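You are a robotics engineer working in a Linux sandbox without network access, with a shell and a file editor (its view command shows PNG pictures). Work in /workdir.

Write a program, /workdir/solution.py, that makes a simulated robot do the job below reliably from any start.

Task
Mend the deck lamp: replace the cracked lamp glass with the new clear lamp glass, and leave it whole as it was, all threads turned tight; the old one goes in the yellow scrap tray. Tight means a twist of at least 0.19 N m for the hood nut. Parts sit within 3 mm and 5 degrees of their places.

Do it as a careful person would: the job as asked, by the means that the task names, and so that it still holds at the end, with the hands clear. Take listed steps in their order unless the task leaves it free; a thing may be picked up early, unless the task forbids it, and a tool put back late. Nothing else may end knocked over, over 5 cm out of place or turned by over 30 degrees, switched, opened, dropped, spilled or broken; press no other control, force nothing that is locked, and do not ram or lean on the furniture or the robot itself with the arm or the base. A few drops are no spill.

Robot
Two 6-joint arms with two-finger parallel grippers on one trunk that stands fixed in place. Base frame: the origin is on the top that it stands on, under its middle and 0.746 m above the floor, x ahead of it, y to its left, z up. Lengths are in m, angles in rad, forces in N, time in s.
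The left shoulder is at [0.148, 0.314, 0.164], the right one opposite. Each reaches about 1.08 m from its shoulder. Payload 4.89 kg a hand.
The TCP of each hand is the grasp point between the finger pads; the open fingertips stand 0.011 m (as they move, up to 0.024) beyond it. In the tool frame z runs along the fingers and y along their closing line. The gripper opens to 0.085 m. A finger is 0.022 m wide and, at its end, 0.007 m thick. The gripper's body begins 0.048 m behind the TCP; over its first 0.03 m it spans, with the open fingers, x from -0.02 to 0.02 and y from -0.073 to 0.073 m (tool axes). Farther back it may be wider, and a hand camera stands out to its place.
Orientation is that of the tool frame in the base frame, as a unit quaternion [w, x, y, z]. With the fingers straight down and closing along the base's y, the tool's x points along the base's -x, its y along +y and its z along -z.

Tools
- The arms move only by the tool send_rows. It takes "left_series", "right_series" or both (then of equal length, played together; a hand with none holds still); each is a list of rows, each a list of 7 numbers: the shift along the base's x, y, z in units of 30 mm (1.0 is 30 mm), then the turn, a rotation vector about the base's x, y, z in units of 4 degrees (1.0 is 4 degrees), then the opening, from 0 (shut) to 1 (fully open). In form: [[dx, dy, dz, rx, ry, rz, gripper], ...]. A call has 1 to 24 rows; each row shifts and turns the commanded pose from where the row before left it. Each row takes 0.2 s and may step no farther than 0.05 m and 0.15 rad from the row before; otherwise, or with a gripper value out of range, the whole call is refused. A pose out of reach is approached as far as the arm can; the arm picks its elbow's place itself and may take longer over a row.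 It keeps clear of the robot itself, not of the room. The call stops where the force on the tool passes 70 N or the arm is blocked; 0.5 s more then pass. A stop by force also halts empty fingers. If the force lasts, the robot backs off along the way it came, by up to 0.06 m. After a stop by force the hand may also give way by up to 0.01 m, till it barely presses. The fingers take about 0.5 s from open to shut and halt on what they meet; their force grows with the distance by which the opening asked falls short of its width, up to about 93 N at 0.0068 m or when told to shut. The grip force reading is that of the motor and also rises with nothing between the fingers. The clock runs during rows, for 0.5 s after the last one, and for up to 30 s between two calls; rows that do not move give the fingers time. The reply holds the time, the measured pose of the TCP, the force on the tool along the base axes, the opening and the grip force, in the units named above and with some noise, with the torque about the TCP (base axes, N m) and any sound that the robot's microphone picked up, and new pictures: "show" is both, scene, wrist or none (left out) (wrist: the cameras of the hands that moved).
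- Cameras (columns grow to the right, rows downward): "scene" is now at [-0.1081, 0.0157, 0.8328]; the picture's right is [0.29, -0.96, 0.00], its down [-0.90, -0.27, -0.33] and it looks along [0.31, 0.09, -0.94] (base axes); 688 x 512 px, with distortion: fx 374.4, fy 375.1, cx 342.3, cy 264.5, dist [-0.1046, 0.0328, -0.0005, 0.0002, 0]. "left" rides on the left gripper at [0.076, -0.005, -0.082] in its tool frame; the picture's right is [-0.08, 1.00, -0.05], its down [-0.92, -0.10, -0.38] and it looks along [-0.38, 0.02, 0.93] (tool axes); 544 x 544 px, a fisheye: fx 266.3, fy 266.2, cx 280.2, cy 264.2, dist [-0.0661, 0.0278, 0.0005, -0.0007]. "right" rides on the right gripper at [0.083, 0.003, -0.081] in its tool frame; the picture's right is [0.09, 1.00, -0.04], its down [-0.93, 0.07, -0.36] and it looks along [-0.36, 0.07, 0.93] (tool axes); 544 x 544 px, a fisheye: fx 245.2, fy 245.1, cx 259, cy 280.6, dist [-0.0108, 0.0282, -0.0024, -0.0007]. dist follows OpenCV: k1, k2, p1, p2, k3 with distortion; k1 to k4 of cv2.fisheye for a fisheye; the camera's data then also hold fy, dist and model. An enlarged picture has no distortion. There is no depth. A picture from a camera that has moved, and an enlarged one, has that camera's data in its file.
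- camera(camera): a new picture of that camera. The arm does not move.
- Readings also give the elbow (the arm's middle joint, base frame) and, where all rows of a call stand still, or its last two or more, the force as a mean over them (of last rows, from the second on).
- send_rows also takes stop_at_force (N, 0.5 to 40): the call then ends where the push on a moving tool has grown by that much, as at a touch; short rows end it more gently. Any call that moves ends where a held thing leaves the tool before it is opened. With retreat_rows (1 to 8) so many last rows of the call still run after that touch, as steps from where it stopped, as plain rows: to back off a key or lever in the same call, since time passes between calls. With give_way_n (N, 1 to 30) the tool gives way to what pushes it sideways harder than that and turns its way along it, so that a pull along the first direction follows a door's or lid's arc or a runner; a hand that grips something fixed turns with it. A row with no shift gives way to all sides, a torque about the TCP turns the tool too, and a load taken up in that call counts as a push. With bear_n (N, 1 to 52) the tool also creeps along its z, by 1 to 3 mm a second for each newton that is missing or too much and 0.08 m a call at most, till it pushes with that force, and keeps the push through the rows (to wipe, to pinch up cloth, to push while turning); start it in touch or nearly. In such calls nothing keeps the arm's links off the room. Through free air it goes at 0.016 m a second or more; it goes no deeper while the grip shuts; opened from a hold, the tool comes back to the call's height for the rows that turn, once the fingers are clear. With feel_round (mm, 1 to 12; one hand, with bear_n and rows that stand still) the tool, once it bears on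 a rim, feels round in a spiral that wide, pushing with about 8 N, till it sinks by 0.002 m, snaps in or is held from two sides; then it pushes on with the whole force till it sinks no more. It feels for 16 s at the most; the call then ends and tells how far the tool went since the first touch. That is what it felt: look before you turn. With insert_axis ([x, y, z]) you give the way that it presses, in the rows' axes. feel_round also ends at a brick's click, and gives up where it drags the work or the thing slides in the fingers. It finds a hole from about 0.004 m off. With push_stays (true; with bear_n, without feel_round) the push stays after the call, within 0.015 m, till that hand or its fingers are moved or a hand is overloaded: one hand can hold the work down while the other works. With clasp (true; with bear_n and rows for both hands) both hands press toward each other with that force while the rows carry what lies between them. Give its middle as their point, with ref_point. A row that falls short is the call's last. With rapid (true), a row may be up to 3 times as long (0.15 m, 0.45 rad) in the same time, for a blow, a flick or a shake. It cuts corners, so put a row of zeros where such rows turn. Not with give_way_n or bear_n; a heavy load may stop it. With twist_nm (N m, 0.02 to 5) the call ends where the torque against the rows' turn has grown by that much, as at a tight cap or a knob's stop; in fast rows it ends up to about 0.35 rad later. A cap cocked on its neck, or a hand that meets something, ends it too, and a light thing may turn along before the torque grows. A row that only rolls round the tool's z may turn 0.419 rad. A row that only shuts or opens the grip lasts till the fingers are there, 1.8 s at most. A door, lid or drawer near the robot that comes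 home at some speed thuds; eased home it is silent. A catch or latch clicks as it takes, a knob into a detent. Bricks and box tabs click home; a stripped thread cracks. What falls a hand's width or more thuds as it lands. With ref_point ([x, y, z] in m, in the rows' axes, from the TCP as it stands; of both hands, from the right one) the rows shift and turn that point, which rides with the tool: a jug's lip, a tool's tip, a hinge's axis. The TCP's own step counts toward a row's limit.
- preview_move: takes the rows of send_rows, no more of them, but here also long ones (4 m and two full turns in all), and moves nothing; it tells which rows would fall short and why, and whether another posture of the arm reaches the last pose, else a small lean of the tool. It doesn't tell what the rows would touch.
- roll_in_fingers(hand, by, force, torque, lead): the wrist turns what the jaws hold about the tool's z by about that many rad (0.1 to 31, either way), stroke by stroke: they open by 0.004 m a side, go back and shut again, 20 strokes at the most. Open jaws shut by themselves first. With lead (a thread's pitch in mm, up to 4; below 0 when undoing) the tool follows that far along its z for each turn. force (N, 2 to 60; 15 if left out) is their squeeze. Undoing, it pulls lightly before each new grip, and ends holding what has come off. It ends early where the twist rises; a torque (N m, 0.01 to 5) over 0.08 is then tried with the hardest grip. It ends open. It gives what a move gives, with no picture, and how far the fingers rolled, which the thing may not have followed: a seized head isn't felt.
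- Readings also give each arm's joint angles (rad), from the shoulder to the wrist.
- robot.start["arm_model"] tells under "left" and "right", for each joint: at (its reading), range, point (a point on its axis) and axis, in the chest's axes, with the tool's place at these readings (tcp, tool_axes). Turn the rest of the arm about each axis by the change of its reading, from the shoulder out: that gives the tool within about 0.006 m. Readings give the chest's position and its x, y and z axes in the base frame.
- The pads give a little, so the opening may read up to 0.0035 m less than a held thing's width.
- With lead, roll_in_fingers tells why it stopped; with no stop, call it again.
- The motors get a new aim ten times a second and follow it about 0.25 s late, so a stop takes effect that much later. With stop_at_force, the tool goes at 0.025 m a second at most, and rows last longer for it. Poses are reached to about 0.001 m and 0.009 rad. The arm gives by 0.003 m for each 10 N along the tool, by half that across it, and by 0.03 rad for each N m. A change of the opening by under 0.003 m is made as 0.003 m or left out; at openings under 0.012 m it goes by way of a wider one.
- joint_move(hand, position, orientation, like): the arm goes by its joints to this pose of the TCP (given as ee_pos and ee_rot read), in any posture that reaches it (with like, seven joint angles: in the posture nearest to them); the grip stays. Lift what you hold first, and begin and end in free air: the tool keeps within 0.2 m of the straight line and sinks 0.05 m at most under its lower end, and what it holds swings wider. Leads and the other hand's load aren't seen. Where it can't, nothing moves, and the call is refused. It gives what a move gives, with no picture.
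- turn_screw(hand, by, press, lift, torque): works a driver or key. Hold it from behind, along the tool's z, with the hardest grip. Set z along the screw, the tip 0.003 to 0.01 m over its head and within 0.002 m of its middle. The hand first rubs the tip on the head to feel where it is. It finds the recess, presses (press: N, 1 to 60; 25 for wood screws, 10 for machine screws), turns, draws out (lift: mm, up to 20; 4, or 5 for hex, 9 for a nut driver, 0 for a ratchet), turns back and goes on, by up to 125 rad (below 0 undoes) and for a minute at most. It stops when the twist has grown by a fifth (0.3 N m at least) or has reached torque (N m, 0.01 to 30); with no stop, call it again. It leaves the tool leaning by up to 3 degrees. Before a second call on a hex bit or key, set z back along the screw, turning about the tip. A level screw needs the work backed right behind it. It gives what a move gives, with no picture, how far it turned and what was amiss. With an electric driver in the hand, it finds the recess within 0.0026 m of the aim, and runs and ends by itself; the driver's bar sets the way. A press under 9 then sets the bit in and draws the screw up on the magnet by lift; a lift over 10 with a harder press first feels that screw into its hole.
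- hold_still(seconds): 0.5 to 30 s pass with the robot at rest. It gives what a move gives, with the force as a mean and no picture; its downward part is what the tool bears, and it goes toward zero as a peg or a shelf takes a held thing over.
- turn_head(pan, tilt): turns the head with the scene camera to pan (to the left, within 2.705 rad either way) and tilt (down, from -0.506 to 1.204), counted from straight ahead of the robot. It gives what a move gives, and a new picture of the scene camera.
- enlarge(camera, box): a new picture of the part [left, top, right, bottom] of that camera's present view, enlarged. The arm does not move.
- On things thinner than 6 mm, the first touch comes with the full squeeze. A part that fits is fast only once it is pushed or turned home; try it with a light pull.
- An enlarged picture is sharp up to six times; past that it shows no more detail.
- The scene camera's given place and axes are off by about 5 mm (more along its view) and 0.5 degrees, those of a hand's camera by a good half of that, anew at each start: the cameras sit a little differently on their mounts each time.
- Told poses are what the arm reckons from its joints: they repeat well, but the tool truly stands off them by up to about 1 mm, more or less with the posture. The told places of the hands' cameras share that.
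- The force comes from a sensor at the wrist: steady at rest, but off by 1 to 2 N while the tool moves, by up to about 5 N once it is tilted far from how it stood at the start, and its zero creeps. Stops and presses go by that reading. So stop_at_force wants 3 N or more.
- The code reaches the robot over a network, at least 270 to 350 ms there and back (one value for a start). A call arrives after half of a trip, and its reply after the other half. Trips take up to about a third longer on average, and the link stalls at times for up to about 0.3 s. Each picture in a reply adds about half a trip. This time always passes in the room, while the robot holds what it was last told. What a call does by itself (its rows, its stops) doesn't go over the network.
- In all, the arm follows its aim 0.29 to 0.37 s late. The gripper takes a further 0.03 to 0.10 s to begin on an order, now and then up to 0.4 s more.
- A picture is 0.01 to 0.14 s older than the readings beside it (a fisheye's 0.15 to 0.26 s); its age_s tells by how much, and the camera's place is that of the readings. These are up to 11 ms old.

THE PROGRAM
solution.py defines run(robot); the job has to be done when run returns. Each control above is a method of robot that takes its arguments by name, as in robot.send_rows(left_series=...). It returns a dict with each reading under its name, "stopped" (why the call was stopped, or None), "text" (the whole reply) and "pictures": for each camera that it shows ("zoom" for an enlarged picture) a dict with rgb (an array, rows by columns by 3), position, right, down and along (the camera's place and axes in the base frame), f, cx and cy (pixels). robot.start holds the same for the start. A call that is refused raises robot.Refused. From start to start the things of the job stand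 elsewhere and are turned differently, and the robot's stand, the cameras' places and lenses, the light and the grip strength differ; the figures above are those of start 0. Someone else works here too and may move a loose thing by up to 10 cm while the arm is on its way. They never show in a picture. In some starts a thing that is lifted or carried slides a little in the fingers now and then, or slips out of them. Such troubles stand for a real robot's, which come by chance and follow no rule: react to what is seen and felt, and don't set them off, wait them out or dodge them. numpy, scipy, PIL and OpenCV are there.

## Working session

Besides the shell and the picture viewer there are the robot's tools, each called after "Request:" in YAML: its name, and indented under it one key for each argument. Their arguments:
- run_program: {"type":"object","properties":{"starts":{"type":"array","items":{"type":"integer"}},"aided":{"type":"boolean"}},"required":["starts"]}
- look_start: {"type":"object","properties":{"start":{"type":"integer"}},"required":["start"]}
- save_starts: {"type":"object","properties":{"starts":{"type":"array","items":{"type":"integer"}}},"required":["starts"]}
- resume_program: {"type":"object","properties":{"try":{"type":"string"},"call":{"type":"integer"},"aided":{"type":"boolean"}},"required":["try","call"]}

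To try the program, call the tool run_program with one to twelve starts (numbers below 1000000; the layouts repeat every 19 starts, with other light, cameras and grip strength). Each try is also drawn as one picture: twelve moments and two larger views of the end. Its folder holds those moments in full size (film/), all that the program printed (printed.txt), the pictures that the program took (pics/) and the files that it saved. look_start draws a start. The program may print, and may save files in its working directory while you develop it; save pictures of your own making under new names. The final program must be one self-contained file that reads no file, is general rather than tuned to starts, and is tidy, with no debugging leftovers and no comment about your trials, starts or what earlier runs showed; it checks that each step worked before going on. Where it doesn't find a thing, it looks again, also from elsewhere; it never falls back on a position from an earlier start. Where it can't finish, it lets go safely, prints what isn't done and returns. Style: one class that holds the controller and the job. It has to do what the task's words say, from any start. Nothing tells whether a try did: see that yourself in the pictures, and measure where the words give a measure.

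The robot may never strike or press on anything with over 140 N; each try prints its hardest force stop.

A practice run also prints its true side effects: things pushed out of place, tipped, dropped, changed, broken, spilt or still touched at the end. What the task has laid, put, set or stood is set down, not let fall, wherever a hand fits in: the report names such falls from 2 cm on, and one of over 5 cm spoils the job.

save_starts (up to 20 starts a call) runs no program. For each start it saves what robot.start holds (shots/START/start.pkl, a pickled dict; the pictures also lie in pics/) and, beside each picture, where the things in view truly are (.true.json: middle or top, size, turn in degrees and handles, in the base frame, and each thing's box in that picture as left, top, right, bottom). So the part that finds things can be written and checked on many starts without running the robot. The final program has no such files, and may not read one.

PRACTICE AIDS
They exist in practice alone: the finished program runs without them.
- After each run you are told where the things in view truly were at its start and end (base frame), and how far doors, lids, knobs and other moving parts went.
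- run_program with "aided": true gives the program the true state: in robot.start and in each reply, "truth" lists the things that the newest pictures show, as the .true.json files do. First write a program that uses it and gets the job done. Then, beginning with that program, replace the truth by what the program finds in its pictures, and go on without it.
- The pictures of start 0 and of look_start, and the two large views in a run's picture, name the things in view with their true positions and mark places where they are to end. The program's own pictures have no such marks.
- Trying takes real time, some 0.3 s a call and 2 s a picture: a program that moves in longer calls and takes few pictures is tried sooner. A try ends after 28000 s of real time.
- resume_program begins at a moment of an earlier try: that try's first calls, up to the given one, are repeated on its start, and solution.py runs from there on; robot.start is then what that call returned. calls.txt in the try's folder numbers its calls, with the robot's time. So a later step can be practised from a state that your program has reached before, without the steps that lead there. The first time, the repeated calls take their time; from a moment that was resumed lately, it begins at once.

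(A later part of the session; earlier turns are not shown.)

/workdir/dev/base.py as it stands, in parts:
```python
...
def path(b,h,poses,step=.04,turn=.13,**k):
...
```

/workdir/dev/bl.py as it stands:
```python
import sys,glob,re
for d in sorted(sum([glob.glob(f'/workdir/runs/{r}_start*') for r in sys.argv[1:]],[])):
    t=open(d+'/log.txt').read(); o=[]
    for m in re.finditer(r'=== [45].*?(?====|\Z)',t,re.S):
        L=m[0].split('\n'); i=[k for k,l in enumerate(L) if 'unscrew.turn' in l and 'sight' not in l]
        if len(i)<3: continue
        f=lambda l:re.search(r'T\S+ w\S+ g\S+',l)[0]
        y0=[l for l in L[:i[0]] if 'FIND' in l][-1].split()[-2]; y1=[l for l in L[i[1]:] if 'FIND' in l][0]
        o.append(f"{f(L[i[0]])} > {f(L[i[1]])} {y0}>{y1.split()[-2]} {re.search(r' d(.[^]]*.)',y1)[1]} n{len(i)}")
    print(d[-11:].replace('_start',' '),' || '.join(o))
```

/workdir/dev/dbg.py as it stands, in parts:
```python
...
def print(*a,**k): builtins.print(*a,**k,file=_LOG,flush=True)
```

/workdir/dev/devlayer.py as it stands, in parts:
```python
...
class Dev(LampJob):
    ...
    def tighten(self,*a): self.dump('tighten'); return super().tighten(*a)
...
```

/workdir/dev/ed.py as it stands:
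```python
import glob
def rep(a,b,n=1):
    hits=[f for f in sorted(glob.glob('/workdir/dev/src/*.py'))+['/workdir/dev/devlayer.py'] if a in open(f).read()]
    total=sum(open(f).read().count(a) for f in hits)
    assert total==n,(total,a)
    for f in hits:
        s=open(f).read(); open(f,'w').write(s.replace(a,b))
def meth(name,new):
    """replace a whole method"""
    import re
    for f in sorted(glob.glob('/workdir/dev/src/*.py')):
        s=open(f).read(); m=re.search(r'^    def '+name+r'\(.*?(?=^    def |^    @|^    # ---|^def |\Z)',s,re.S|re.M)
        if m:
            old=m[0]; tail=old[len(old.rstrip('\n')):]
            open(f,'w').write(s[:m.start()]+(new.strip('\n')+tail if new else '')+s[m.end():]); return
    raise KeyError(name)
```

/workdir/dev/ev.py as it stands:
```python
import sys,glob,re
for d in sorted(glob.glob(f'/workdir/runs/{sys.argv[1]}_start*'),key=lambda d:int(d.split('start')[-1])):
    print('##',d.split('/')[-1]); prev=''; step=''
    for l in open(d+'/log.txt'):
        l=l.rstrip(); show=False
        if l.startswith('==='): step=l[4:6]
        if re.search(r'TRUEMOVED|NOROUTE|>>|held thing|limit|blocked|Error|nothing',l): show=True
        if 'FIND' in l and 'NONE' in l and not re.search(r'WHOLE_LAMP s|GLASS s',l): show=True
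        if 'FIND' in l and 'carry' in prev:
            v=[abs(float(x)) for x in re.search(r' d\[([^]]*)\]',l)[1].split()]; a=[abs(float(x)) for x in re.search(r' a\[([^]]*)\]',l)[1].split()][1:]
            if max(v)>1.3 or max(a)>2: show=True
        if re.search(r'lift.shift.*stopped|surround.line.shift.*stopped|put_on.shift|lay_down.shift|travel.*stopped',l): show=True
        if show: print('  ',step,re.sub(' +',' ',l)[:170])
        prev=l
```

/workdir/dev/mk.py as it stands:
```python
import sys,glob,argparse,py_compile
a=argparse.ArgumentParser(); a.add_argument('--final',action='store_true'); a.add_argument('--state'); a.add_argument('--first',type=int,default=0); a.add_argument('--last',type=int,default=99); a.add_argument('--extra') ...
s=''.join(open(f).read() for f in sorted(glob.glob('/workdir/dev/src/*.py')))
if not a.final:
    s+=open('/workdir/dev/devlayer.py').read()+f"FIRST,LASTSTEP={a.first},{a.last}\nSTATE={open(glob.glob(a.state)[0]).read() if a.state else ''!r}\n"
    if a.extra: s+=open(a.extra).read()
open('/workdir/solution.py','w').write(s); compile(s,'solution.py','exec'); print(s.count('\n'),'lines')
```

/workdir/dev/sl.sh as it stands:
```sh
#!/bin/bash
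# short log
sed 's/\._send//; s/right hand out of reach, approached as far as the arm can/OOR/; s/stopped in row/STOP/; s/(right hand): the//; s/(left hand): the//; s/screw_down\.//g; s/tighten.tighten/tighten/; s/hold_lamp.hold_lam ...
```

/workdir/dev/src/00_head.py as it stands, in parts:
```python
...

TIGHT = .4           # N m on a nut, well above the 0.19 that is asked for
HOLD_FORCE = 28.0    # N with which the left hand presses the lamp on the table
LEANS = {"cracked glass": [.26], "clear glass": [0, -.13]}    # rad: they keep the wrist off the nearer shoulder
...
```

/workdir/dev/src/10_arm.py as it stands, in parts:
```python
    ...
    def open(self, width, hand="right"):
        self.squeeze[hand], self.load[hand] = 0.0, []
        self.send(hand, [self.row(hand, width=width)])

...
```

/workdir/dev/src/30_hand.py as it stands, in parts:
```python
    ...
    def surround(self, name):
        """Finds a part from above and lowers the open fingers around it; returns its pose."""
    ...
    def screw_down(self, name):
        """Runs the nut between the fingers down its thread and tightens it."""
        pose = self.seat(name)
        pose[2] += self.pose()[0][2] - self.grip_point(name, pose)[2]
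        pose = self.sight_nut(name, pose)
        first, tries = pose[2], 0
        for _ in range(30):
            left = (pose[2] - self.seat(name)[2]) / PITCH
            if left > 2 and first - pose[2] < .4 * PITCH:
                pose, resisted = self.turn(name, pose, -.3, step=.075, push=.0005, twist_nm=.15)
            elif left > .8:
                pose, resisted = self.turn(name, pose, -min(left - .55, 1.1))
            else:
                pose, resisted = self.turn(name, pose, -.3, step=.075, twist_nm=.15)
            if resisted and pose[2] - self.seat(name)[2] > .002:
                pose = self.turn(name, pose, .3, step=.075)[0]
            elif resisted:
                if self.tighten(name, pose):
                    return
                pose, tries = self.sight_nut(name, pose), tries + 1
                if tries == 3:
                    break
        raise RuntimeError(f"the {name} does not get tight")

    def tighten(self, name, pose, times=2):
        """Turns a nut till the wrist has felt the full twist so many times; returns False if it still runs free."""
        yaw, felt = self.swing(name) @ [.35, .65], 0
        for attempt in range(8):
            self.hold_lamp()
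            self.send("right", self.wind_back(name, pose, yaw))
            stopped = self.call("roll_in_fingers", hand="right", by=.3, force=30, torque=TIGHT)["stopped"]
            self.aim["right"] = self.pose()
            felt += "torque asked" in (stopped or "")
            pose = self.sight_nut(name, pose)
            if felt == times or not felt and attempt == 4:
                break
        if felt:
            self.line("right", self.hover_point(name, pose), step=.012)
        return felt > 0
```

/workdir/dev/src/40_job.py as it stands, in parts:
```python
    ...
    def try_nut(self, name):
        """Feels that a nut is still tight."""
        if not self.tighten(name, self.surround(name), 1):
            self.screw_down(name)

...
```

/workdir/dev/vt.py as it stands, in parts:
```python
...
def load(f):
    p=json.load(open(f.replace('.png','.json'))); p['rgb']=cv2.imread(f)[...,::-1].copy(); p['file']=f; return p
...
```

```bash
cd /workdir/dev; python3 ev.py 044 | cut -c1-190; python3 bl.py 044
```

```text
## 044_start60
## 044_start61
   11 284 FIND HOODED_LAMP r NONE 0.38 [146.1 145.3 -1.5] a[-1.3 0.0 0.0] s0.998 d[0.4 -0.1 0.0] err[0.1 0.3 0.1] y-91 t0
## 044_start62
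## 044_start64
   11 286 FIND HOODED_LAMP r NONE 0.40 [140.4 39.7 -3.5] a[-2.5 0.0 0.0] s0.862 d[0.4 -0.7 0.0] err[0.4 -0.3 0.9] y-93 t0
## 044_start65
   11 301 FIND HOODED_LAMP r NONE 0.37 [140.5 38.6 -3.4] a[-5.2 0.0 0.0] s0.954 d[0.1 0.4 0.0] err[0.5 0.6 0.4] y-95 t0
## 044_start67
   6  195 FIND HOOD r NONE 0.29 [411.0 -288.3 32.5] a[-31.5 -1.3 -2.8] s0.872 d[2.5 -0.7 -3.4] err[2.0 -0.3 -0.4] y-125 t0
   11 283 FIND HOODED_LAMP r NONE 0.41 [152.2 34.1 -0.4] a[-3.9 0.0 0.0] s0.872 d[-0.6 -0.1 0.0] err[-0.8 0.1 0.4] y-94 t0
## 044_start68
   4   NOROUTE left 0.018 [-1.4992 0.1604 0.0013 -0.6412 2.2096 -1.2304] [(np.float64(0.0658), (41, 0)), (np.float64(0.0027), (53, 15))] {'mast': 1, 'tank': 1, 'fittings': 2, '
   6  215 FIND HOOD r ok 0.59 [392.5 -289.0 25.4] a[-61.9 -0.6 -0.2] s0.954 d[0.6 -0.4 -3.1] err[0.5 -1.0 -0.3] y-152 t0
   9  255 FIND GLASS r ok 0.73 [152.6 25.2 180.1] a[-91.8 -0.3 0.4] s0.954 d[0.8 -2.3 -0.3] err[0.6 -0.8 0.1] y-89 t1
   12 395 [908] lift.shift r p[295.7 -240.4 39.1] y89.7 [0.1 0.1] F[ 0. -0.3 0. ] T-0.04 w21.6 g0 stopped in row 2 (right hand): the held thing left the tool; the comma
   13 513 FIND NUT r NONE 0.20 [153.3 -33.1 133.2] a[-1.9 0.0 0.0] s0.954 d[-0.1 -2.0 -8.4] err[19.3 3.9 -7.8] y-32 t0
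## 044_start69
   11 297 FIND NUT r NONE 0.05 [226.5 39.0 14.4] a[-89.7 0.0 0.0] s0.877 d[10.1 6.8 5.9] err[-52.5 -56.0 6.4] y82 t0
## 044_start70
   11 276 FIND HOODED_LAMP r NONE 0.41 [140.4 140.6 -6.4] a[-2.8 0.0 0.0] s0.987 d[-0.3 -0.5 0.0] err[0.4 -0.4 0.5] y-92 t0
## 044_start71
   5  219 [546] lift.shift r p[140.0 200.6 152.8] y110.4 [0. 0.3] F[ 0.3 -0.3 0.3] T0.02 w24.8 g37 stopped in row 3 (right hand): the force on the tool changed by as muc
   12 447 FIND NUT r NONE 0.10 [287.8 -167.9 8.2] a[-89.8 0.0 0.0] s0.885 d[7.9 -7.4 3.7] err[46.8 58.1 4.2] y-172 t0
## 044_start73
   7   TRUEMOVED cracked lamp glass [0.097 0.128 0.078] [ 0.181 -0.104 0.078]
   7  257 [591] lay_down.shift r p[180.1 -100.2 136.0] y90.0 [ 0.4 -14.7] F[ 0.1 -1.2 -0.7] T-0.02 w54.0 g21
   9  284 [649] put_on.put_on.carry.travel r p[210.0 256.6 119.6] y104.8 [0.1 0.1] F[-0.3 -0.6 0.3] T0.02 w50.4 g0 stopped in row 5 (right hand): the held thing left the tool; 
   9   TRUEMOVED clear lamp glass [0.213 0.354 0.032] [0.202 0.28 0.032]
   10  TRUEMOVED lamp hood [ 0.393 -0.129 0.022] [ 0.471 -0.154 0.022]
   10 310 FIND HOOD r NONE 0.06 [395.6 -135.1 -3.8] a[-59.1 0.0 0.0] s0.920 d[3.0 -6.5 -8.9] err[-75.4 18.9 -9.3] y-151 t0
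   10 324 FIND HOOD r ok 0.52 [294.7 -254.5 28.7] a[105.5 1.4 -2.1] s0.920 d[-2.0 1.8 -1.8] err[-0.3 1.5 -3.8] y16 t3
   10 343 FIND HOOD r NONE 0.33 [94.2 130.0 180.3] a[-2.1 0.2 3.2] s0.920 d[-2.7 -0.2 -1.8] err[-3.8 0.0 -0.2] y-95 t0
   11 367 [820] lift.shift r p[200.0 33.5 30.2] y90.0 [0.2 0.1] F[-0.5 -0.6 0.6] T-0.01 w20.9 g0 stopped in row 3 (right hand): the held thing left the tool; the comma
   11 380 FIND NUT r ok 0.69 [97.1 71.7 187.3] a[-90.0 0.3 0.9] s0.920 d[0.2 0.2 -2.9] err[-0.9 0.7 -0.7] y-23 t1
   11 381 FIND HOODED_LAMP r NONE 0.42 [97.4 128.9 -7.6] a[-0.5 0.0 0.0] s0.920 d[0.1 -1.0 0.0] err[-0.6 -0.1 -0.2] y-90 t0
044 60 T-0.22 w24.7 g20 > T-0.01 w24.7 g20 y-91>y-46 [-0.1 -0.3 0.1] n30 || T-0.09 w24.7 g22 > T-0.04 w24.7 g22 y-91>y-46 [0.1 -0.1 -0.3] n26
044 61 T0.09 w26.0 g21 > T-0.01 w25.6 g22 y-90>y-46 [0.1 -0.6 -0.0] n30 || T0.19 w27.6 g32 > T0.01 w27.6 g32 y-91>y-46 [0.1 0.2 0.0] n30
044 62 T0.0 w23.7 g21 > T0.01 w23.7 g20 y-94>y-49 [-0.2 -0.3 0.2] n26 || T-0.02 w23.7 g21 > T0.02 w23.7 g21 y-95>y-50 [0.2 -0.1 0.1] n26
044 64 T-0.11 w22.4 g33 > T-0.02 w22.4 g33 y-94>y-50 [0.2 -0.4 -0.2] n30 || T-0.1 w22.4 g33 > T-0.01 w22.4 g33 y-94>y-51 [-0.2 0.2 0.1] n30
044 65 T0.12 w24.8 g20 > T-0.01 w24.8 g20 y-95>y-51 [0.4 -0.1 0.1] n34 || T0.1 w24.5 g20 > T0.01 w24.8 g20 y-94>y-50 [0.4 -0.1 0.1] n34
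044 67 T-0.13 w22.4 g23 > T-0.02 w22.8 g23 y-96>y-51 [-0.1 0.3 -0.0] n30 || T-0.01 w22.8 g25 > T-0.02 w22.8 g24 y-96>y-51 [-0.4 -0.0 -0.0] n26
044 68 T-0.14 w24.8 g19 > T0.0 w24.8 g20 y-93>y-48 [-0.1 0.1 0.0] n34 || T0.0 w24.8 g19 > T-0.04 w24.8 g20 y-92>y-48 [-0.1 0.1 -0.1] n34
044 69 T0.16 w22.8 g34 > T-0.01 w22.8 g34 y-89>y-43 [0.4 -0.5 0.2] n30 || T-0.21 w24.4 g52 > T-0.02 w24.4 g52 y-89>y-44 [-0.3 0.4 -0.3] n50
044 70 T0.05 w25.6 g16 > T0.0 w25.6 g17 y-92>y-47 [-0.0 -0.0 0.0] n26 || T-0.16 w27.2 g23 > T0.0 w27.2 g24 y-92>y-47 [-0.0 -0.1 -0.3] n28
044 71 T-0.04 w22.7 g22 > T-0.14 w22.7 g22 y-90>y-90 [-0.0 -0.0 -0.1] n34 || T-0.03 w24.5 g29 > T-0.24 w24.5 g28 y-91>y-89 [0.0 0.2 -0.4] n63
044 73 T0.02 w23.6 g19 > T-0.02 w23.9 g19 y-92>y-47 [0.1 0.1 -0.1] n34 || T0.01 w25.6 g25 > T-0.01 w25.6 g25 y-92>y-47 [-0.1 0.3 0.1] n51
```

Request:
save_starts:
  starts: [66,85,104,123,142,161,180,199]

```text
shots/66: start.pkl, pics/000_scene.true.json, pics/000_right.true.json, pics/000_left.true.json
start 85: the simulator could not run this start; take another
start 104: the simulator could not run this start; take another
shots/123: start.pkl, pics/000_scene.true.json, pics/000_right.true.json, pics/000_left.true.json
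shots/142: start.pkl, pics/000_scene.true.json, pics/000_right.true.json, pics/000_left.true.json
start 161: the simulator could not run this start; take another
start 180: the simulator could not run this start; take another
start 199: the simulator could not run this start; take another
```

Request:
look_start:
  start: 66

```text
time: 0.0
left_ee_pos: [0.4989, 0.17, 0.2719]
left_ee_rot: [0.0, 0.0, 1.0, 0.0]
left_force: [0.1, 0.0, 0.3]
left_wrist_torque: [0.0, 0.03, 0.01]
left_gripper_width: 0.0851
left_grasp_force: 0.1
left_joint angles: [0.25, 0.007, 0.0, 1.758, 1.763, 1.571, 0.25]
left_elbow: [0.0608, 0.4131, 0.5889]
right_ee_pos: [0.513, -0.2816, 0.2717]
right_ee_rot: [0.0, 0.0, 1.0, 0.0]
right_force: [0.0, -0.1, 0.0]
right_wrist_torque: [0.02, -0.01, -0.01]
right_gripper_width: 0.0851
right_grasp_force: 0.3
right_joint angles: [0.01, -0.072, 0.0, 1.833, 1.761, 1.571, 0.009]
right_elbow: [0.0288, -0.4132, 0.5881]
chest position: [-0.0, -0.0, 0.1639]
chest axes: [[1.0, 0.0, 0.0], [0.0, 1.0, 0.0], [0.0, 0.0, 1.0]]
head pan, tilt: [0.311, 1.143]
pictures: runs/046_start66/pics/000_scene.png, runs/046_start66/pics/000_right.png, runs/046_start66/pics/000_left.png
```

```bash
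cd /workdir/dev; python3 - <<'E'
import json,glob
for s in (66,123,142):
    seen={}
    for f in glob.glob(f'/workdir/shots/{s}/pics/*.true.json'):
        d=json.load(open(f)); d=d if isinstance(d,list) else d.get('things',d)
        for t in d: seen[t['name']+str(t.get('centre',t.get('top')))]=t.get('yaw')
    print(s,seen)
E
awk '/^=== 13/,0' ../runs/044_start68/log.txt | grep -v "   L \[" | bash sl.sh | cut -c1-170 | head -70
```

```text
66 {'clear lamp glass[0.229, 0.397, 0.032]': -102.0, 'lamp hood[0.13, 0.166, 0.139]': -91.0, 'hood nut[0.131, 0.222, 0.129]': -91.0, 'hood nut[0.13, 0.109, 0.129]': -91.0, 'cracked lamp glass[0.13, 0.166, 0.077]': -91.0, 'yellow scrap tray[0.116, -0.143, -0.003]': -75.0, 'leaflet[0.428, 0.235, 0.123]': -98.0, 'deck lamp[0.13, 0.166, 0.064]': -91.0}
123 {'clear lamp glass[0.229, 0.397, 0.032]': -102.0, 'lamp hood[0.13, 0.166, 0.139]': -91.0, 'hood nut[0.131, 0.222, 0.129]': -91.0, 'hood nut[0.13, 0.109, 0.129]': -91.0, 'cracked lamp glass[0.13, 0.166, 0.077]': -91.0, 'yellow scrap tray[0.116, -0.143, -0.003]': -75.0, 'leaflet[0.433, 0.232, 0.123]': -97.0, 'deck lamp[0.13, 0.166, 0.064]': -91.0}
142 {'clear lamp glass[0.229, 0.397, 0.032]': -102.0, 'lamp hood[0.13, 0.166, 0.139]': -91.0, 'hood nut[0.131, 0.222, 0.129]': -91.0, 'hood nut[0.13, 0.109, 0.129]': -91.0, 'cracked lamp glass[0.13, 0.166, 0.077]': -91.0, 'yellow scrap tray[0.116, -0.143, -0.003]': -75.0, 'leaflet[0.429, 0.234, 0.123]': -98.0, 'deck lamp[0.13, 0.166, 0.064]': -91.0}
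=== 13 try the right nut once more
511 [1180] try_nut.surround.open r p[157.5 80.1 183.2] y84.4 F[-0.3 -0.3 -0.2] T-0.01 w40.8 g0 
512 [1182] try_nut.surround.travel r p[153.4 -31.4 183.7] y88.1 F[-0.1 -0.5 0.7] T0.0 w40.8 g0 
513 FIND NUT r NONE 0.20 [153.3 -33.1 133.2] d[-0.1 -2.0 -8.4] err[19.3 3.9 -7.8] y-32 t0
514 [1187] surround.sight_lamp_again.rest.travel r p[359.7 -286.2 542.4] y0.1 F[ 0.2 -0.3 0.2] T-0.02 w40.8 g0 
515 [1190] surround.sight_lamp_again.let_lamp_go.shift l p[96.3 65.3 74.0] y-89.9 F[-1. -0.7 -1.3] T0.07 w0.0 g33 
516 [1197] sight_lamp_again.let_lamp_go.rest.travel l p[25.2 58.9 566.7] y-111.3 F[-1.3 -0.5 -1.3] T0.05 w0.0 g33 
517 [1200] sight_lamp_again.let_lamp_go.rest.travel l p[-186.1 345.6 690.7] y-131.7 F[-0.7 -0.1 -0.8] T0.01 w0.0 g33 
519 FIND WHOLE_LAMP s ok 0.50 [147.4 20.7 -9.3] d[0.9 -4.0 0.0] 
520 [1206] try_nut.surround.travel r p[135.4 -38.2 183.1] y78.9 F[ 0. -0.6 0.5] T-0.01 w40.8 g0 
521 FIND NUT r ok 0.84 [134.9 -37.9 141.0] d[-0.7 -0.1 -0.5] err[0.9 0.1 -0.0] y-31 t0
522 [1208] try_nut.surround.travel r p[135.0 -38.0 174.7] y78.2 F[ 0. -0.5 0.8] T-0.01 w40.8 g0 
523 [1210] try_nut.surround.line.shift r p[135.1 -38.1 154.4] y78.4 F[-0.4 -0.5 1.1] T-0.03 w40.8 g0 
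524 FIND NUT r ok 0.83 [135.0 -37.8 141.3] d[0.1 0.1 0.3] err[1.0 0.2 0.3] y-31 t0
 SWING [ 30. 126.]
527 [1214] tighten.hold.open l p[-186.3 345.3 690.8] y-131.7 F[-0.8 0. -0.5] T0.01 w0.0 g33 
528 [1220] tighten.hold.travel l p[72.8 167.2 196.9] y-88.8 F[-0.4 -0.1 0.1] T0.02 w0.0 g33 
529 [1224] tighten.hold.travel l p[93.3 60.5 69.9] y-95.9 F[-0.3 -0.9 -0.4] T0.04 w0.0 g34 
530 [1226] tighten.hold.shift l p[93.3 60.5 69.9] y-95.9 F[-0.6 -1. -0.6] T0.1 w0.0 g33 
531 [1228] tighten.hold.shift l p[93.0 60.6 58.0] y-96.1 F[-0.9 -1.4 0. ] T0.09 w0.0 g33 STOP 9 touch
532 [1231] tighten.hold.shift l p[92.7 61.0 57.1] y-96.6 F[-1.3 -1.1 24.7] T0.03 w0.0 g33 
 HOLD [-1.494 0.162 -0.009 -0.644 2.183 -0.205]
533 [1233] try_nut.tighten r p[135.1 -38.2 154.5] y92.8 F[-0.2 0. 0.8] T-0.01 w34.8 g0 
534 [1246] try_nut.tighten r p[134.2 -38.1 154.5] y77.2 F[-0.3 -0.3 0.4] T-0.02 w39.2 g0 the twist at the wrist rose to the torque asked for
535 [1248] tighten.sight_nut.open r p[134.2 -38.1 154.5] y77.2 F[-0.2 -0.3 0.4] T-0.02 w35.2 g0 
536 FIND NUT r ok 0.80 [134.4 -38.4 141.1] d[-0.6 -0.6 -0.3] err[0.4 -0.4 0.1] y-32 t0
537 [1250] tighten.line.shift r p[134.8 -38.5 183.3] y77.2 F[ 0.4 -0.8 0.3] T-0.07 w35.2 g0 
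=== 14 take the hands away
538 [1254] withdraw.rest.travel r p[359.9 -285.8 542.1] y-0.1 F[ 0.1 -0.1 0.2] T-0.04 w35.2 g0 
539 [1256] withdraw.let_lamp_go.shift l p[93.3 61.0 73.8] y-96.5 F[-0.7 -1.1 -1. ] T0.09 w0.0 g33 
540 [1263] withdraw.let_lamp_go.rest.travel l p[94.5 55.9 512.3] y-92.3 F[-1. -0.1 -1.1] T0.03 w0.0 g33 
541 [1268] withdraw.let_lamp_go.rest.travel l p[-186.3 345.0 691.0] y-131.8 F[-0.7 -0.3 -0.2] T-0.01 w0.0 g33 
```

View /workdir/runs/046_start66/pics/000_scene.png

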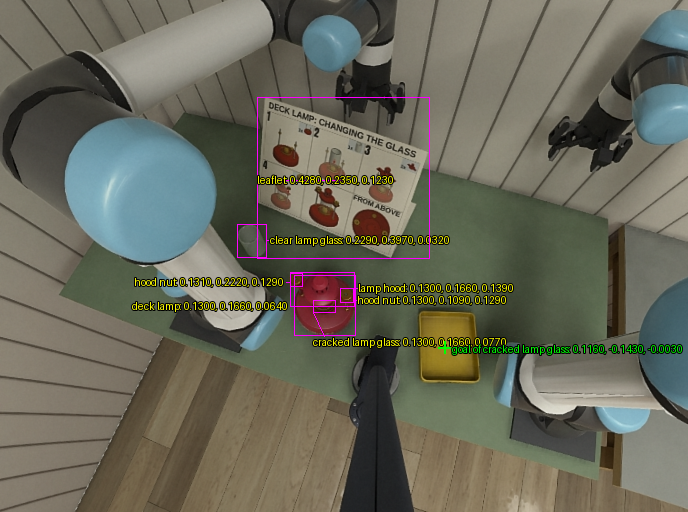

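```bash
cd /workdir/dev; for s in 60 61 62 64 65 67 68 69 70 71 73; do echo "## $s"; awk '/^=== 11/,0' ../runs/044_start$s/log.txt | grep -E "^===|tighten.tighten r|try_nut.tighten r|FIND NUT" | python3 -c "
import sys,re
o='';prev='';last=None
for l in sys.stdin:
    if l.startswith('==='): o+=' |'+l[4:6]
    elif 'FIND' in l:
        y=l.split()[-2]
        if 'tighten' in prev: o+=f' {last}>{y}'+('T' if 'torque asked' in prev else '?('+prev.split(' g')[-1].strip()[:30]+')')
        last=y
    prev=l
print(o)"; done
```

```text
## 60
 |11 y-139>y-164T y-164>y-164T |12 y-142>y-152T y-152>y-154T |13 y-164>y-164T |14
## 61
 |11 y166>y157T y157>y158T |12 y-34>y-50T y-50>y-51T |13 y156>y163T |14
## 62
 |11 y-92>y-108?(0) y-108>y-114T y-114>y-117T |12 y-27>y-37T y-37>y-41T |13 y-114>y-118T |14
## 64
 |11 y-163>y-171T y-171>y167T |12 y-156>y-167T y-167>y-172T |13 y166>y161T |14
## 65
 |11 y96>y90?(0) y90>y83T y83>y79T |12 y115>y107T y107>y104T |13 y77>y74T |14
## 67
 |11 y23>y20T y20>y17T |12 y174>y163T y163>y163T |13 y16>y12T |14
## 68
 |11 y-7>y-20T y-20>y-21T |12 y-5>y-19?(0) y-19>y-23T y-23>y-28T |13 y-31>y-32T |14
## 69
 |11 y13>y-11T y-11>y-10T |12 y-140>y-160T y-160>y-170T |13 y-13>y-14T |14
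## 70
 |11 y-74>y-83T y-83>y-87T |12 y81>y66T y66>y64T |13 y-87>y-90T |14
## 71
 |11 y141>y119T y119>y117T |12 y104>y77T y77>y77?(0) y77>y77?(0) y77>y77?(0) y77>y77?(0) y77>y77?(0) y77>y76T |13 y112>y110T |14
## 73
 |11 y87>y70?(0) y70>y64T y64>y61T |12 y-141>y-152T y-152>y-153T |13 y61>y66T |14
```

```bash
cd /workdir/dev; awk '/^=== 4/,/^=== 6/' ../runs/044_start71/log.txt | grep -v "   L \[\|SWING\|HOLD\|sight_nut.open" | bash sl.sh | cut -c1-130 | sed -n '10,32p;62,100p'; 
```

```text
46 FIND NUT r ok 0.80 [140.3 87.8 130.4] d[0.0 0.1 -0.1] err[0.3 0.8 0.4] y-90 t0
47 [106] unscrew.surround.travel r p[139.9 87.1 164.1] y90.0 F[-0.6 -0.4 0. ] T0.0 w39.2 g0 
48 [108] unscrew.surround.line.shift r p[139.9 87.4 144.1] y90.0 F[-0.1 0.2 0.7] T0.0 w39.2 g0 
49 FIND NUT r ok 0.86 [140.3 87.9 130.3] d[0.0 0.1 -0.2] err[0.3 0.9 0.3] y-90 t0
52 [112] unscrew.turn r p[139.9 87.4 144.2] y67.6 F[-0.3 0.2 0.3] T-0.04 w22.7 g22 
53 [118] unscrew.turn r p[140.0 87.4 144.1] y112.4 F[-0.1 -0.3 0. ] T-0.14 w22.7 g22 
55 FIND NUT r ok 0.81 [140.3 87.9 130.3] d[-0.0 -0.0 -0.1] err[0.3 0.9 0.3] y-90 t0
58 [125] unscrew.turn r p[139.9 87.4 144.3] y136.7 F[0. 0.2 0.2] T-0.03 w22.7 g20 
59 [129] unscrew.turn r p[139.9 87.2 144.6] y136.7 F[-0.3 0.5 0.1] T-0.02 w22.7 g16 
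60 [133] unscrew.turn r p[139.6 87.5 144.6] y136.9 F[-0.5 -0.3 0. ] T-0.04 w22.7 g16 
61 [137] unscrew.turn r p[139.2 87.6 145.1] y136.9 F[-4.4 -2.2 0.5] T-0.04 w22.7 g15 
63 FIND NUT r ok 0.81 [139.8 87.5 130.9] d[-0.5 -0.3 -0.4] err[-0.2 0.5 -0.1] y-110 t0
65 [144] unscrew.turn r p[139.8 86.8 145.3] y136.9 F[ 0.8 -3.3 0.7] T-0.03 w22.7 g15 
66 [148] unscrew.turn r p[139.6 86.8 145.0] y136.8 F[-0.2 0.4 0.5] T-0.02 w22.7 g15 
67 [152] unscrew.turn r p[139.5 86.8 145.5] y136.8 F[-0.7 0.2 0.4] T-0.04 w22.7 g15 
68 [156] unscrew.turn r p[139.5 86.8 145.8] y136.8 F[ 0.7 -3.6 0.4] T-0.04 w22.7 g15 
70 FIND NUT r ok 0.80 [139.8 87.1 131.9] d[0.0 -0.5 -0.0] err[-0.2 0.1 -0.1] y-111 t0
72 [162] unscrew.turn r p[139.6 86.5 146.2] y136.7 F[-0.2 0.7 0.2] T-0.03 w22.7 g16 
73 [167] unscrew.turn r p[139.6 86.5 146.5] y136.7 F[-0.3 -0.2 0.3] T-0.03 w22.7 g15 
74 [171] unscrew.turn r p[139.8 86.6 146.8] y136.8 F[-0.2 -0.1 0.4] T-0.02 w22.7 g16 
75 [175] unscrew.turn r p[139.8 86.4 147.0] y136.7 F[-0.2 0.4 0.5] T-0.06 w22.7 g15 
77 FIND NUT r ok 0.83 [139.7 87.1 133.0] d[-0.1 -0.0 0.1] err[-0.3 1.1 0.0] y-111 t0
79 [182] unscrew.turn r p[139.4 86.7 147.3] y136.8 F[-0.3 -0.1 0.1] T-0.05 w22.7 g15 
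119 FIND NUT r ok 0.67 [184.2 -159.9 29.6] a[-89.6 -0.7 0.3] s0.885 d[0.1 0.5 0.2] err[0.2 1.1 -0.4] y-112 t0
120 [292] lay_down.lower.line.shift r p[182.8 -160.9 45.4] y90.4 F[-0.4 0. -0.7] T-0.02 w22.7 g22 
121 [294] lay_down.lower.line.shift r p[184.3 -161.4 25.1] y90.4 F[-0.3 0.5 -0.2] T0.01 w22.7 g21 
122 [297] lay_down.lower.shift r p[184.2 -160.9 18.9] y90.4 F[-0.2 0.2 0.2] T-0.01 w22.7 g22 STOP 7 touch
123 [298] lay_down.release.open r p[184.2 -160.9 18.8] y90.4 F[-0. 0.2 0. ] T0.0 w35.3 g0 
124 [300] lay_down.release.line.shift r p[183.7 -161.2 46.1] y90.4 F[-0.4 0.2 -0.6] T-0.02 w35.3 g0 
=== 5 take off the left nut
125 [301] unscrew.surround.open r p[184.0 -161.1 46.0] y90.4 F[-0.3 -0.2 -0.4] T-0.01 w39.2 g0 
126 [305] unscrew.surround.travel r p[140.6 197.6 173.1] y109.1 F[-0.2 0. 0.1] T0.0 w39.2 g0 
127 FIND NUT r ok 0.73 [141.3 197.5 130.0] d[0.7 -0.7 -0.5] err[0.3 0.5 -0.0] y-91 t0
128 [307] unscrew.surround.travel r p[140.8 196.9 164.8] y108.7 F[-0.4 0.4 0.5] T0.01 w39.2 g0 
129 [310] unscrew.surround.line.shift r p[140.8 197.0 143.6] y108.7 F[-0.1 0.2 0.3] T0.0 w39.2 g0 
130 FIND NUT r ok 0.82 [141.3 197.3 130.5] d[0.0 -0.3 0.5] err[0.3 0.3 0.5] y-91 t0
133 [314] unscrew.turn r p[141.3 197.3 144.9] y80.0 F[ 0.5 -0.1 0.7] T-0.03 w24.5 g29 
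134 [320] unscrew.turn r p[141.3 197.0 144.7] y125.0 F[0.2 0.8 0.2] T-0.24 w24.5 g28 
136 FIND NUT r ok 0.81 [141.3 197.5 130.2] d[0.0 0.2 -0.4] err[0.3 0.5 0.2] y-89 t0
139 [327] unscrew.turn r p[141.0 197.6 144.1] y137.3 F[-0.4 0. 0.4] T0.01 w22.7 g23 
140 [330] unscrew.turn r p[141.2 197.4 145.2] y137.7 F[-0.2 0.1 2.5] T-0.03 w24.8 g30 
141 [334] unscrew.turn r p[141.2 197.4 145.3] y137.8 F[0.2 0. 2.9] T-0.02 w22.7 g13 
142 [338] unscrew.turn r p[141.3 197.3 144.7] y137.3 F[ 0.4 0.7 -0.1] T-0.04 w24.8 g30 
143 [341] unscrew.turn r p[141.3 197.3 144.9] y137.5 F[0.2 0.3 0. ] T-0.03 w22.7 g13 
144 [345] unscrew.turn r p[141.4 197.2 145.0] y137.4 F[-0.2 0.2 0.1] T-0.04 w24.8 g30 
146 FIND NUT r ok 0.80 [141.1 198.0 130.7] d[-0.3 0.5 -0.6] err[0.1 1.0 -0.3] y-89 t0
148 [351] unscrew.turn r p[140.5 197.9 145.3] y137.5 F[-1.1 -0.4 2.7] T-0.04 w22.7 g13 
149 [355] unscrew.turn r p[140.8 197.7 144.9] y137.3 F[0.1 0.1 0.3] T-0.04 w24.8 g30 
150 [358] unscrew.turn r p[140.9 197.8 145.3] y137.3 F[0.2 0.7 0.3] T-0.01 w22.7 g14 
151 [362] unscrew.turn r p[141.0 197.7 145.4] y137.4 F[-0.3 0.1 -0.9] T-0.03 w24.8 g30 
152 [366] unscrew.turn r p[141.0 197.7 145.5] y137.3 F[ 0.3 0.2 -0.1] T-0.04 w22.7 g14 
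153 [369] unscrew.turn r p[141.0 197.7 145.7] y137.5 F[0.1 0.6 0.3] T-0.03 w24.8 g30 
155 FIND NUT r ok 0.81 [141.1 198.5 132.0] d[-0.0 0.6 0.2] err[0.1 0.5 0.0] y-45 t0
157 [376] unscrew.turn r p[140.3 198.4 146.0] y137.3 F[-0.4 -0.2 0. ] T-0.03 w24.1 g22 
158 [379] unscrew.turn r p[140.6 198.5 146.5] y137.5 F[-0.2 0.2 -0.4] T-0.05 w22.7 g18 
159 [383] unscrew.turn r p[140.9 198.6 146.8] y137.3 F[-0.5 -0.3 0.6] T-0.02 w24.5 g29 
160 [387] unscrew.turn r p[140.9 198.6 147.1] y137.5 F[0.3 0.2 0. ] T-0.03 w24.5 g30 
161 [390] unscrew.turn r p[140.9 198.5 147.3] y137.3 F[0. 0.3 0. ] T-0.04 w22.7 g14 
162 [394] unscrew.turn r p[140.7 198.4 147.5] y137.3 F[-0.1 0.2 0. ] T-0.01 w24.5 g30 
163 [398] unscrew.turn r p[140.8 198.4 147.7] y137.2 F[-0.1 0.3 0.1] T0.01 w24.5 g29 
165 FIND NUT r ok 0.84 [140.7 198.8 133.2] d[-0.3 0.3 -0.1] err[-0.3 0.8 0.2] y9 t0
167 [404] unscrew.turn r p[140.8 198.3 148.0] y137.5 F[-0.1 -0.3 2.2] T-0.04 w22.7 g15 
```

```bash
cd /workdir/dev; awk '/^=== 12/,/^=== 13/' ../runs/044_start71/log.txt | grep -v "   L \[\|SWING\|HOLD\|sight_nut.open" | bash sl.sh | cut -c1-150 | tail -30
```

```text
582 [1383] turn r p[144.2 198.9 144.3] y80.9 F[-2.7 -1.6 0.5] T0.02 w22.7 g15 
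583 [1386] turn r p[144.7 198.6 144.6] y135.0 F[-1.4 -1.8 0.8] T0.01 w22.7 g15 
584 [1390] turn r p[144.3 198.4 144.5] y81.0 F[-3. -1. 0.2] T0.0 w22.7 g14 
586 FIND NUT r ok 0.83 [144.9 199.1 130.3] d[0.1 -0.0 0.1] err[0.9 0.1 0.3] y149 t0
588 [1395] turn r p[144.8 198.4 144.4] y135.1 F[-1.8 -2.7 0.5] T0.03 w22.7 g15 
589 [1399] turn r p[144.3 198.4 144.3] y81.4 F[-3.1 -1.5 0.2] T0.14 w22.7 g15 
591 FIND NUT r ok 0.85 [144.8 199.4 130.1] d[-0.1 0.3 -0.0] err[0.8 0.4 0.1] y104 t0
593 [1403] tighten r p[145.0 199.7 144.2] y116.2 F[-0.1 0.2 0.3] T-0.03 w33.1 g0 
594 [1416] tighten r p[145.8 198.0 144.8] y94.2 F[-0.1 -0.2 0.2] T0.01 w36.0 g0 the twist at the wrist rose to the torque asked for
596 FIND NUT r ok 0.49 [146.7 195.4 128.5] d[1.9 -4.0 -1.6] err[-0.3 1.4 -1.5] y77 t0
597 [1421] tighten r p[146.9 194.8 142.3] y115.9 F[0. 0.2 0.4] T0.01 w33.1 g0 
598 [1433] tighten r p[146.4 194.5 142.6] y100.0 F[-0.2 0. 0.5] T0.0 w36.7 g0 
600 FIND NUT r ok 0.83 [146.8 194.0 130.2] d[0.1 -1.4 1.7] err[-0.2 0.0 0.2] y77 t0
601 [1437] tighten r p[146.4 194.6 143.8] y115.8 F[-0.1 0.1 0.7] T0.02 w32.8 g0 
602 [1449] tighten r p[146.6 194.1 144.0] y100.1 F[-0.1 -0.1 0.4] T0.01 w36.7 g0 
604 FIND NUT r ok 0.82 [147.1 194.1 130.3] d[0.4 0.0 0.1] err[0.1 0.1 0.3] y77 t0
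605 [1452] tighten r p[146.7 194.1 143.9] y115.7 F[ 0.1 -0.2 0.4] T0.0 w32.8 g0 
606 [1464] tighten r p[146.7 194.1 144.1] y100.1 F[-0.2 0.2 0.3] T0.01 w36.7 g0 
608 FIND NUT r ok 0.82 [146.8 194.1 130.4] d[-0.3 0.0 0.1] err[-0.2 1.1 0.4] y77 t0
609 [1469] tighten r p[146.7 194.1 144.0] y115.6 F[ 0.2 -0.3 0.3] T-0.01 w32.8 g0 
610 [1474] tighten r p[146.7 194.1 144.1] y98.3 F[ 0.1 -0.1 0.1] T0.0 w36.7 g0 
612 FIND NUT r ok 0.83 [147.0 194.2 130.2] d[0.1 0.1 -0.3] err[-0.0 1.2 0.2] y77 t0
613 [1478] tighten r p[146.6 193.9 144.2] y115.7 F[0. 0.1 0.3] T0.0 w32.8 g0 
614 [1492] tighten r p[146.9 194.0 144.4] y99.2 F[-0. 0.2 0.3] T0.02 w36.7 g0 
616 FIND NUT r ok 0.83 [147.1 193.9 130.3] d[0.2 -0.3 0.2] err[0.1 0.9 0.3] y77 t0
617 [1496] tighten r p[146.9 194.0 144.4] y115.6 F[-0.1 0.2 0.2] T0.0 w32.8 g0 
618 [1508] tighten r p[146.8 194.5 144.5] y99.1 F[ 0.1 -0.4 0.3] T0.0 w36.7 g0 the twist at the wrist rose to the torque asked for
620 FIND NUT r ok 0.82 [147.8 193.4 130.0] d[0.6 -0.5 -0.3] err[-0.2 0.4 0.0] y76 t0
621 [1512] tighten.line.shift r p[147.8 192.5 172.0] y99.1 F[-0.5 -0.2 -0.2] T-0.01 w32.8 g0 
=== 13 try the right nut once more
```

```bash
cd /workdir/dev; cat > /tmp/e.py <<'E'
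import sys; sys.path.insert(0,'/workdir/dev')
from ed import *
rep("if self.tighten(name, pose):","if self.tighten(name, pose, TWISTS[tries]):")
rep("                if tries == 3:","                if tries == len(TWISTS):")
rep("def tighten(self, name, pose, times=2):","def tighten(self, name, pose, twist, times=2):")
rep("the wrist has felt the full twist so many times","the wrist has felt this twist so many times")
rep("force=30, torque=TIGHT)","force=30, torque=twist)")
rep("self.tighten(name, self.surround(name), 1)","self.tighten(name, self.surround(name), TWISTS[0], 1)")
rep('''TIGHT = .4           # N m on a nut, well above the 0.19 that is asked for
HOLD_FORCE = 28.0    # N''','''TWISTS = (.4, .33, .27)    # N m on a nut, all above the 0.19 that is asked for; the lesser ones if the pads slip
HOLD_FORCE = 28.0          # N''')
E
python3 /tmp/e.py; grep -n TIGHT src/*.py devlayer.py; python3 mk.py
```

```text
1490 lines
```

Request:
run_program:
  starts: [66,123,74,75,76,77,78,91]
  aided: true

```text
start 66: the program ran to its end; ended at 1325 s after 599 calls; force stops 0; side effects: none; picture: runs/047_start66/film.png
truly, at the start (base frame, m): clear lamp glass middle [0.229, 0.397, 0.032], turned -102.0 degrees; lamp hood middle [0.13, 0.166, 0.139], turned -91.0 degrees; hood nut middle [0.131, 0.222, 0.129], turned -91.0 degrees; hood nut middle [0.13, 0.109, 0.129], turned -91.0 degrees; cracked lamp glass middle [0.13, 0.166, 0.077], turned -91.0 degrees; yellow scrap tray top [0.116, -0.143, -0.003], turned -75.0 degrees; leaflet middle [0.428, 0.235, 0.123], turned -98.0 degrees; deck lamp middle [0.13, 0.166, 0.064], turned -91.0 degrees
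truly, at the end (base frame, m): clear lamp glass middle [0.132, 0.174, 0.077], turned -126.0 degrees; lamp hood middle [0.132, 0.174, 0.139], turned -84.0 degrees; hood nut middle [0.125, 0.231, 0.129], turned 16.0 degrees; hood nut middle [0.139, 0.118, 0.129], turned 110.0 degrees; cracked lamp glass middle [0.129, -0.14, 0.036], turned -63.0 degrees; yellow scrap tray top [0.116, -0.143, -0.003], turned -75.0 degrees
The lamp is mended and the cracked glass is in the tray.

start 123: the program ran to its end; ended at 1488 s after 675 calls; force stops 0; side effects: none; picture: runs/047_start123/film.png
truly, at the start (base frame, m): clear lamp glass middle [0.229, 0.397, 0.032], turned -102.0 degrees; lamp hood middle [0.13, 0.166, 0.139], turned -91.0 degrees; hood nut middle [0.131, 0.222, 0.129], turned -91.0 degrees; hood nut middle [0.13, 0.109, 0.129], turned -91.0 degrees; cracked lamp glass middle [0.13, 0.166, 0.077], turned -91.0 degrees; yellow scrap tray top [0.116, -0.143, -0.003], turned -75.0 degrees; leaflet middle [0.433, 0.232, 0.123], turned -97.0 degrees; deck lamp middle [0.13, 0.166, 0.064], turned -91.0 degrees
truly, at the end (base frame, m): clear lamp glass middle [0.133, 0.162, 0.077], turned -136.0 degrees; lamp hood middle [0.133, 0.161, 0.139], turned -94.0 degrees; hood nut middle [0.138, 0.218, 0.129], turned 136.0 degrees; hood nut middle [0.131, 0.104, 0.129], turned 19.0 degrees; cracked lamp glass middle [0.125, -0.14, 0.036], turned -60.0 degrees; yellow scrap tray top [0.116, -0.143, -0.003], turned -75.0 degrees
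The lamp is mended and the cracked glass is in the tray.

start 74: the program ran to its end; ended at 1112 s after 491 calls; force stops 0; side effects: none; picture: runs/047_start74/film.png
truly, at the start (base frame, m): clear lamp glass middle [0.211, 0.318, 0.036], turned -94.0 degrees; lamp hood middle [0.156, 0.121, 0.154], turned -94.0 degrees; hood nut middle [0.161, 0.184, 0.143], turned -94.0 degrees; hood nut middle [0.151, 0.059, 0.143], turned -94.0 degrees; cracked lamp glass middle [0.156, 0.121, 0.086], turned -94.0 degrees; yellow scrap tray top [0.135, -0.168, -0.003], turned -94.0 degrees; leaflet middle [0.454, 0.099, 0.123], turned -94.0 degrees; deck lamp middle [0.156, 0.121, 0.071], turned -94.0 degrees
truly, at the end (base frame, m): clear lamp glass middle [0.16, 0.121, 0.086], turned -97.0 degrees; lamp hood middle [0.159, 0.121, 0.154], turned -93.0 degrees; hood nut middle [0.163, 0.183, 0.143], turned 152.0 degrees; hood nut middle [0.157, 0.059, 0.143], turned 107.0 degrees; cracked lamp glass middle [0.144, -0.169, 0.04], turned -89.0 degrees; yellow scrap tray top [0.135, -0.168, -0.003], turned -94.0 degrees
The lamp is mended and the cracked glass is in the tray.

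start 75: the program ran to its end; ended at 1126 s after 480 calls; force stops 0; side effects: none; picture: runs/047_start75/film.png
truly, at the start (base frame, m): clear lamp glass middle [0.196, 0.318, 0.038], turned -94.0 degrees; lamp hood middle [0.142, 0.121, 0.156], turned -94.0 degrees; hood nut middle [0.147, 0.183, 0.145], turned -94.0 degrees; hood nut middle [0.138, 0.059, 0.145], turned -94.0 degrees; cracked lamp glass middle [0.142, 0.121, 0.088], turned -94.0 degrees; yellow scrap tray top [0.121, -0.168, 0.0], turned -94.0 degrees; leaflet middle [0.44, 0.1, 0.122], turned -94.0 degrees
truly, at the end (base frame, m): clear lamp glass middle [0.144, 0.115, 0.088], turned -103.0 degrees; lamp hood middle [0.144, 0.114, 0.156], turned -100.0 degrees; hood nut middle [0.155, 0.176, 0.145], turned 123.0 degrees; hood nut middle [0.134, 0.053, 0.145], turned 111.0 degrees; cracked lamp glass middle [0.121, -0.168, 0.042], turned -90.0 degrees; yellow scrap tray top [0.121, -0.168, 0.0], turned -94.0 degrees
The lamp is mended and the cracked glass is in the tray.

start 76: the program ran to its end; ended at 10 s after 3 calls; force stops 0; side effects: none; picture: runs/047_start76/film.png
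truly, at the start (base frame, m): clear lamp glass middle [0.023, 0.291, 0.032], turned -46.0 degrees; lamp hood middle [0.025, 0.157, 0.136], turned -85.0 degrees; hood nut middle [0.021, 0.212, 0.126], turned -86.0 degrees; hood nut middle [0.03, 0.103, 0.126], turned -85.0 degrees; cracked lamp glass middle [0.025, 0.157, 0.076], turned -85.0 degrees; yellow scrap tray top [0.171, -0.118, -0.002], turned -91.0 degrees; leaflet middle [0.354, 0.244, 0.119], turned -85.0 degrees; scrap tray middle [0.171, -0.118, 0.009], turned -91.0 degrees; deck lamp middle [0.025, 0.157, 0.063], turned -85.0 degrees
truly, at the end (base frame, m): clear lamp glass middle [0.023, 0.291, 0.032], turned -46.0 degrees; lamp hood middle [0.025, 0.156, 0.136], turned -85.0 degrees; hood nut middle [0.02, 0.211, 0.126], turned -91.0 degrees; hood nut middle [0.03, 0.101, 0.126], turned -85.0 degrees; cracked lamp glass middle [0.025, 0.156, 0.076], turned -85.0 degrees; yellow scrap tray top [0.171, -0.118, -0.002], turned -91.0 degrees; leaflet middle [0.354, 0.244, 0.119], turned -85.0 degrees; scrap tray middle [0.171, -0.118, 0.009], turned -91.0 degrees; deck lamp middle [0.025, 0.156, 0.063], turned -85.0 degrees
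Stopped: the left arm is blocked. Not done: raise the arms; find the lamp; swing the left arm aside; find the tray and the clear glass; take off the right nut; take off the left nut; take off the hood; take off the cracked glass; see the cracked glass in the tray; put on the clear glass; put on the hood; screw on the right nut; screw on the left nut; try the right nut once more; take the hands away.

start 77: the program ran to its end; ended at 1091 s after 480 calls; force stops 0; side effects: none; picture: runs/047_start77/film.png
truly, at the start (base frame, m): clear lamp glass middle [0.157, 0.331, 0.039], turned -136.0 degrees; lamp hood middle [0.164, 0.126, 0.151], turned -96.0 degrees; hood nut middle [0.171, 0.185, 0.14], turned -96.0 degrees; hood nut middle [0.157, 0.067, 0.14], turned -96.0 degrees; cracked lamp glass middle [0.164, 0.126, 0.086], turned -96.0 degrees; yellow scrap tray top [0.168, -0.135, 0.002], turned -78.0 degrees; leaflet middle [0.491, 0.193, 0.133], turned -100.0 degrees
truly, at the end (base frame, m): clear lamp glass middle [0.167, 0.123, 0.086], turned -174.0 degrees; lamp hood middle [0.167, 0.121, 0.151], turned -97.0 degrees; hood nut middle [0.175, 0.181, 0.14], turned 62.0 degrees; hood nut middle [0.16, 0.064, 0.14], turned -112.0 degrees; cracked lamp glass middle [0.171, -0.132, 0.043], turned -61.0 degrees; yellow scrap tray top [0.168, -0.135, 0.002], turned -78.0 degrees
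The lamp is mended and the cracked glass is in the tray.

start 78: the program ran to its end; ended at 1101 s after 488 calls; force stops 0; side effects: none; picture: runs/047_start78/film.png
truly, at the start (base frame, m): clear lamp glass middle [0.262, 0.318, 0.037], turned -65.0 degrees; lamp hood middle [0.137, 0.129, 0.146], turned -94.0 degrees; hood nut middle [0.142, 0.187, 0.136], turned -94.0 degrees; hood nut middle [0.133, 0.072, 0.136], turned -94.0 degrees; cracked lamp glass middle [0.137, 0.129, 0.083], turned -94.0 degrees; yellow scrap tray top [0.177, -0.057, 0.002], turned -97.0 degrees; leaflet middle [0.427, 0.07, 0.14], turned -102.0 degrees; scrap tray middle [0.177, -0.057, 0.014], turned -97.0 degrees; deck lamp middle [0.137, 0.129, 0.07], turned -94.0 degrees
truly, at the end (base frame, m): clear lamp glass middle [0.141, 0.127, 0.083], turned -72.0 degrees; lamp hood middle [0.141, 0.126, 0.146], turned -98.0 degrees; hood nut middle [0.149, 0.183, 0.136], turned 1.0 degrees; hood nut middle [0.134, 0.069, 0.136], turned -149.0 degrees; cracked lamp glass middle [0.184, -0.056, 0.042], turned -90.0 degrees; yellow scrap tray top [0.177, -0.057, 0.002], turned -97.0 degrees
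The lamp is mended and the cracked glass is in the tray.

start 91: the simulator could not run this start; take another
```

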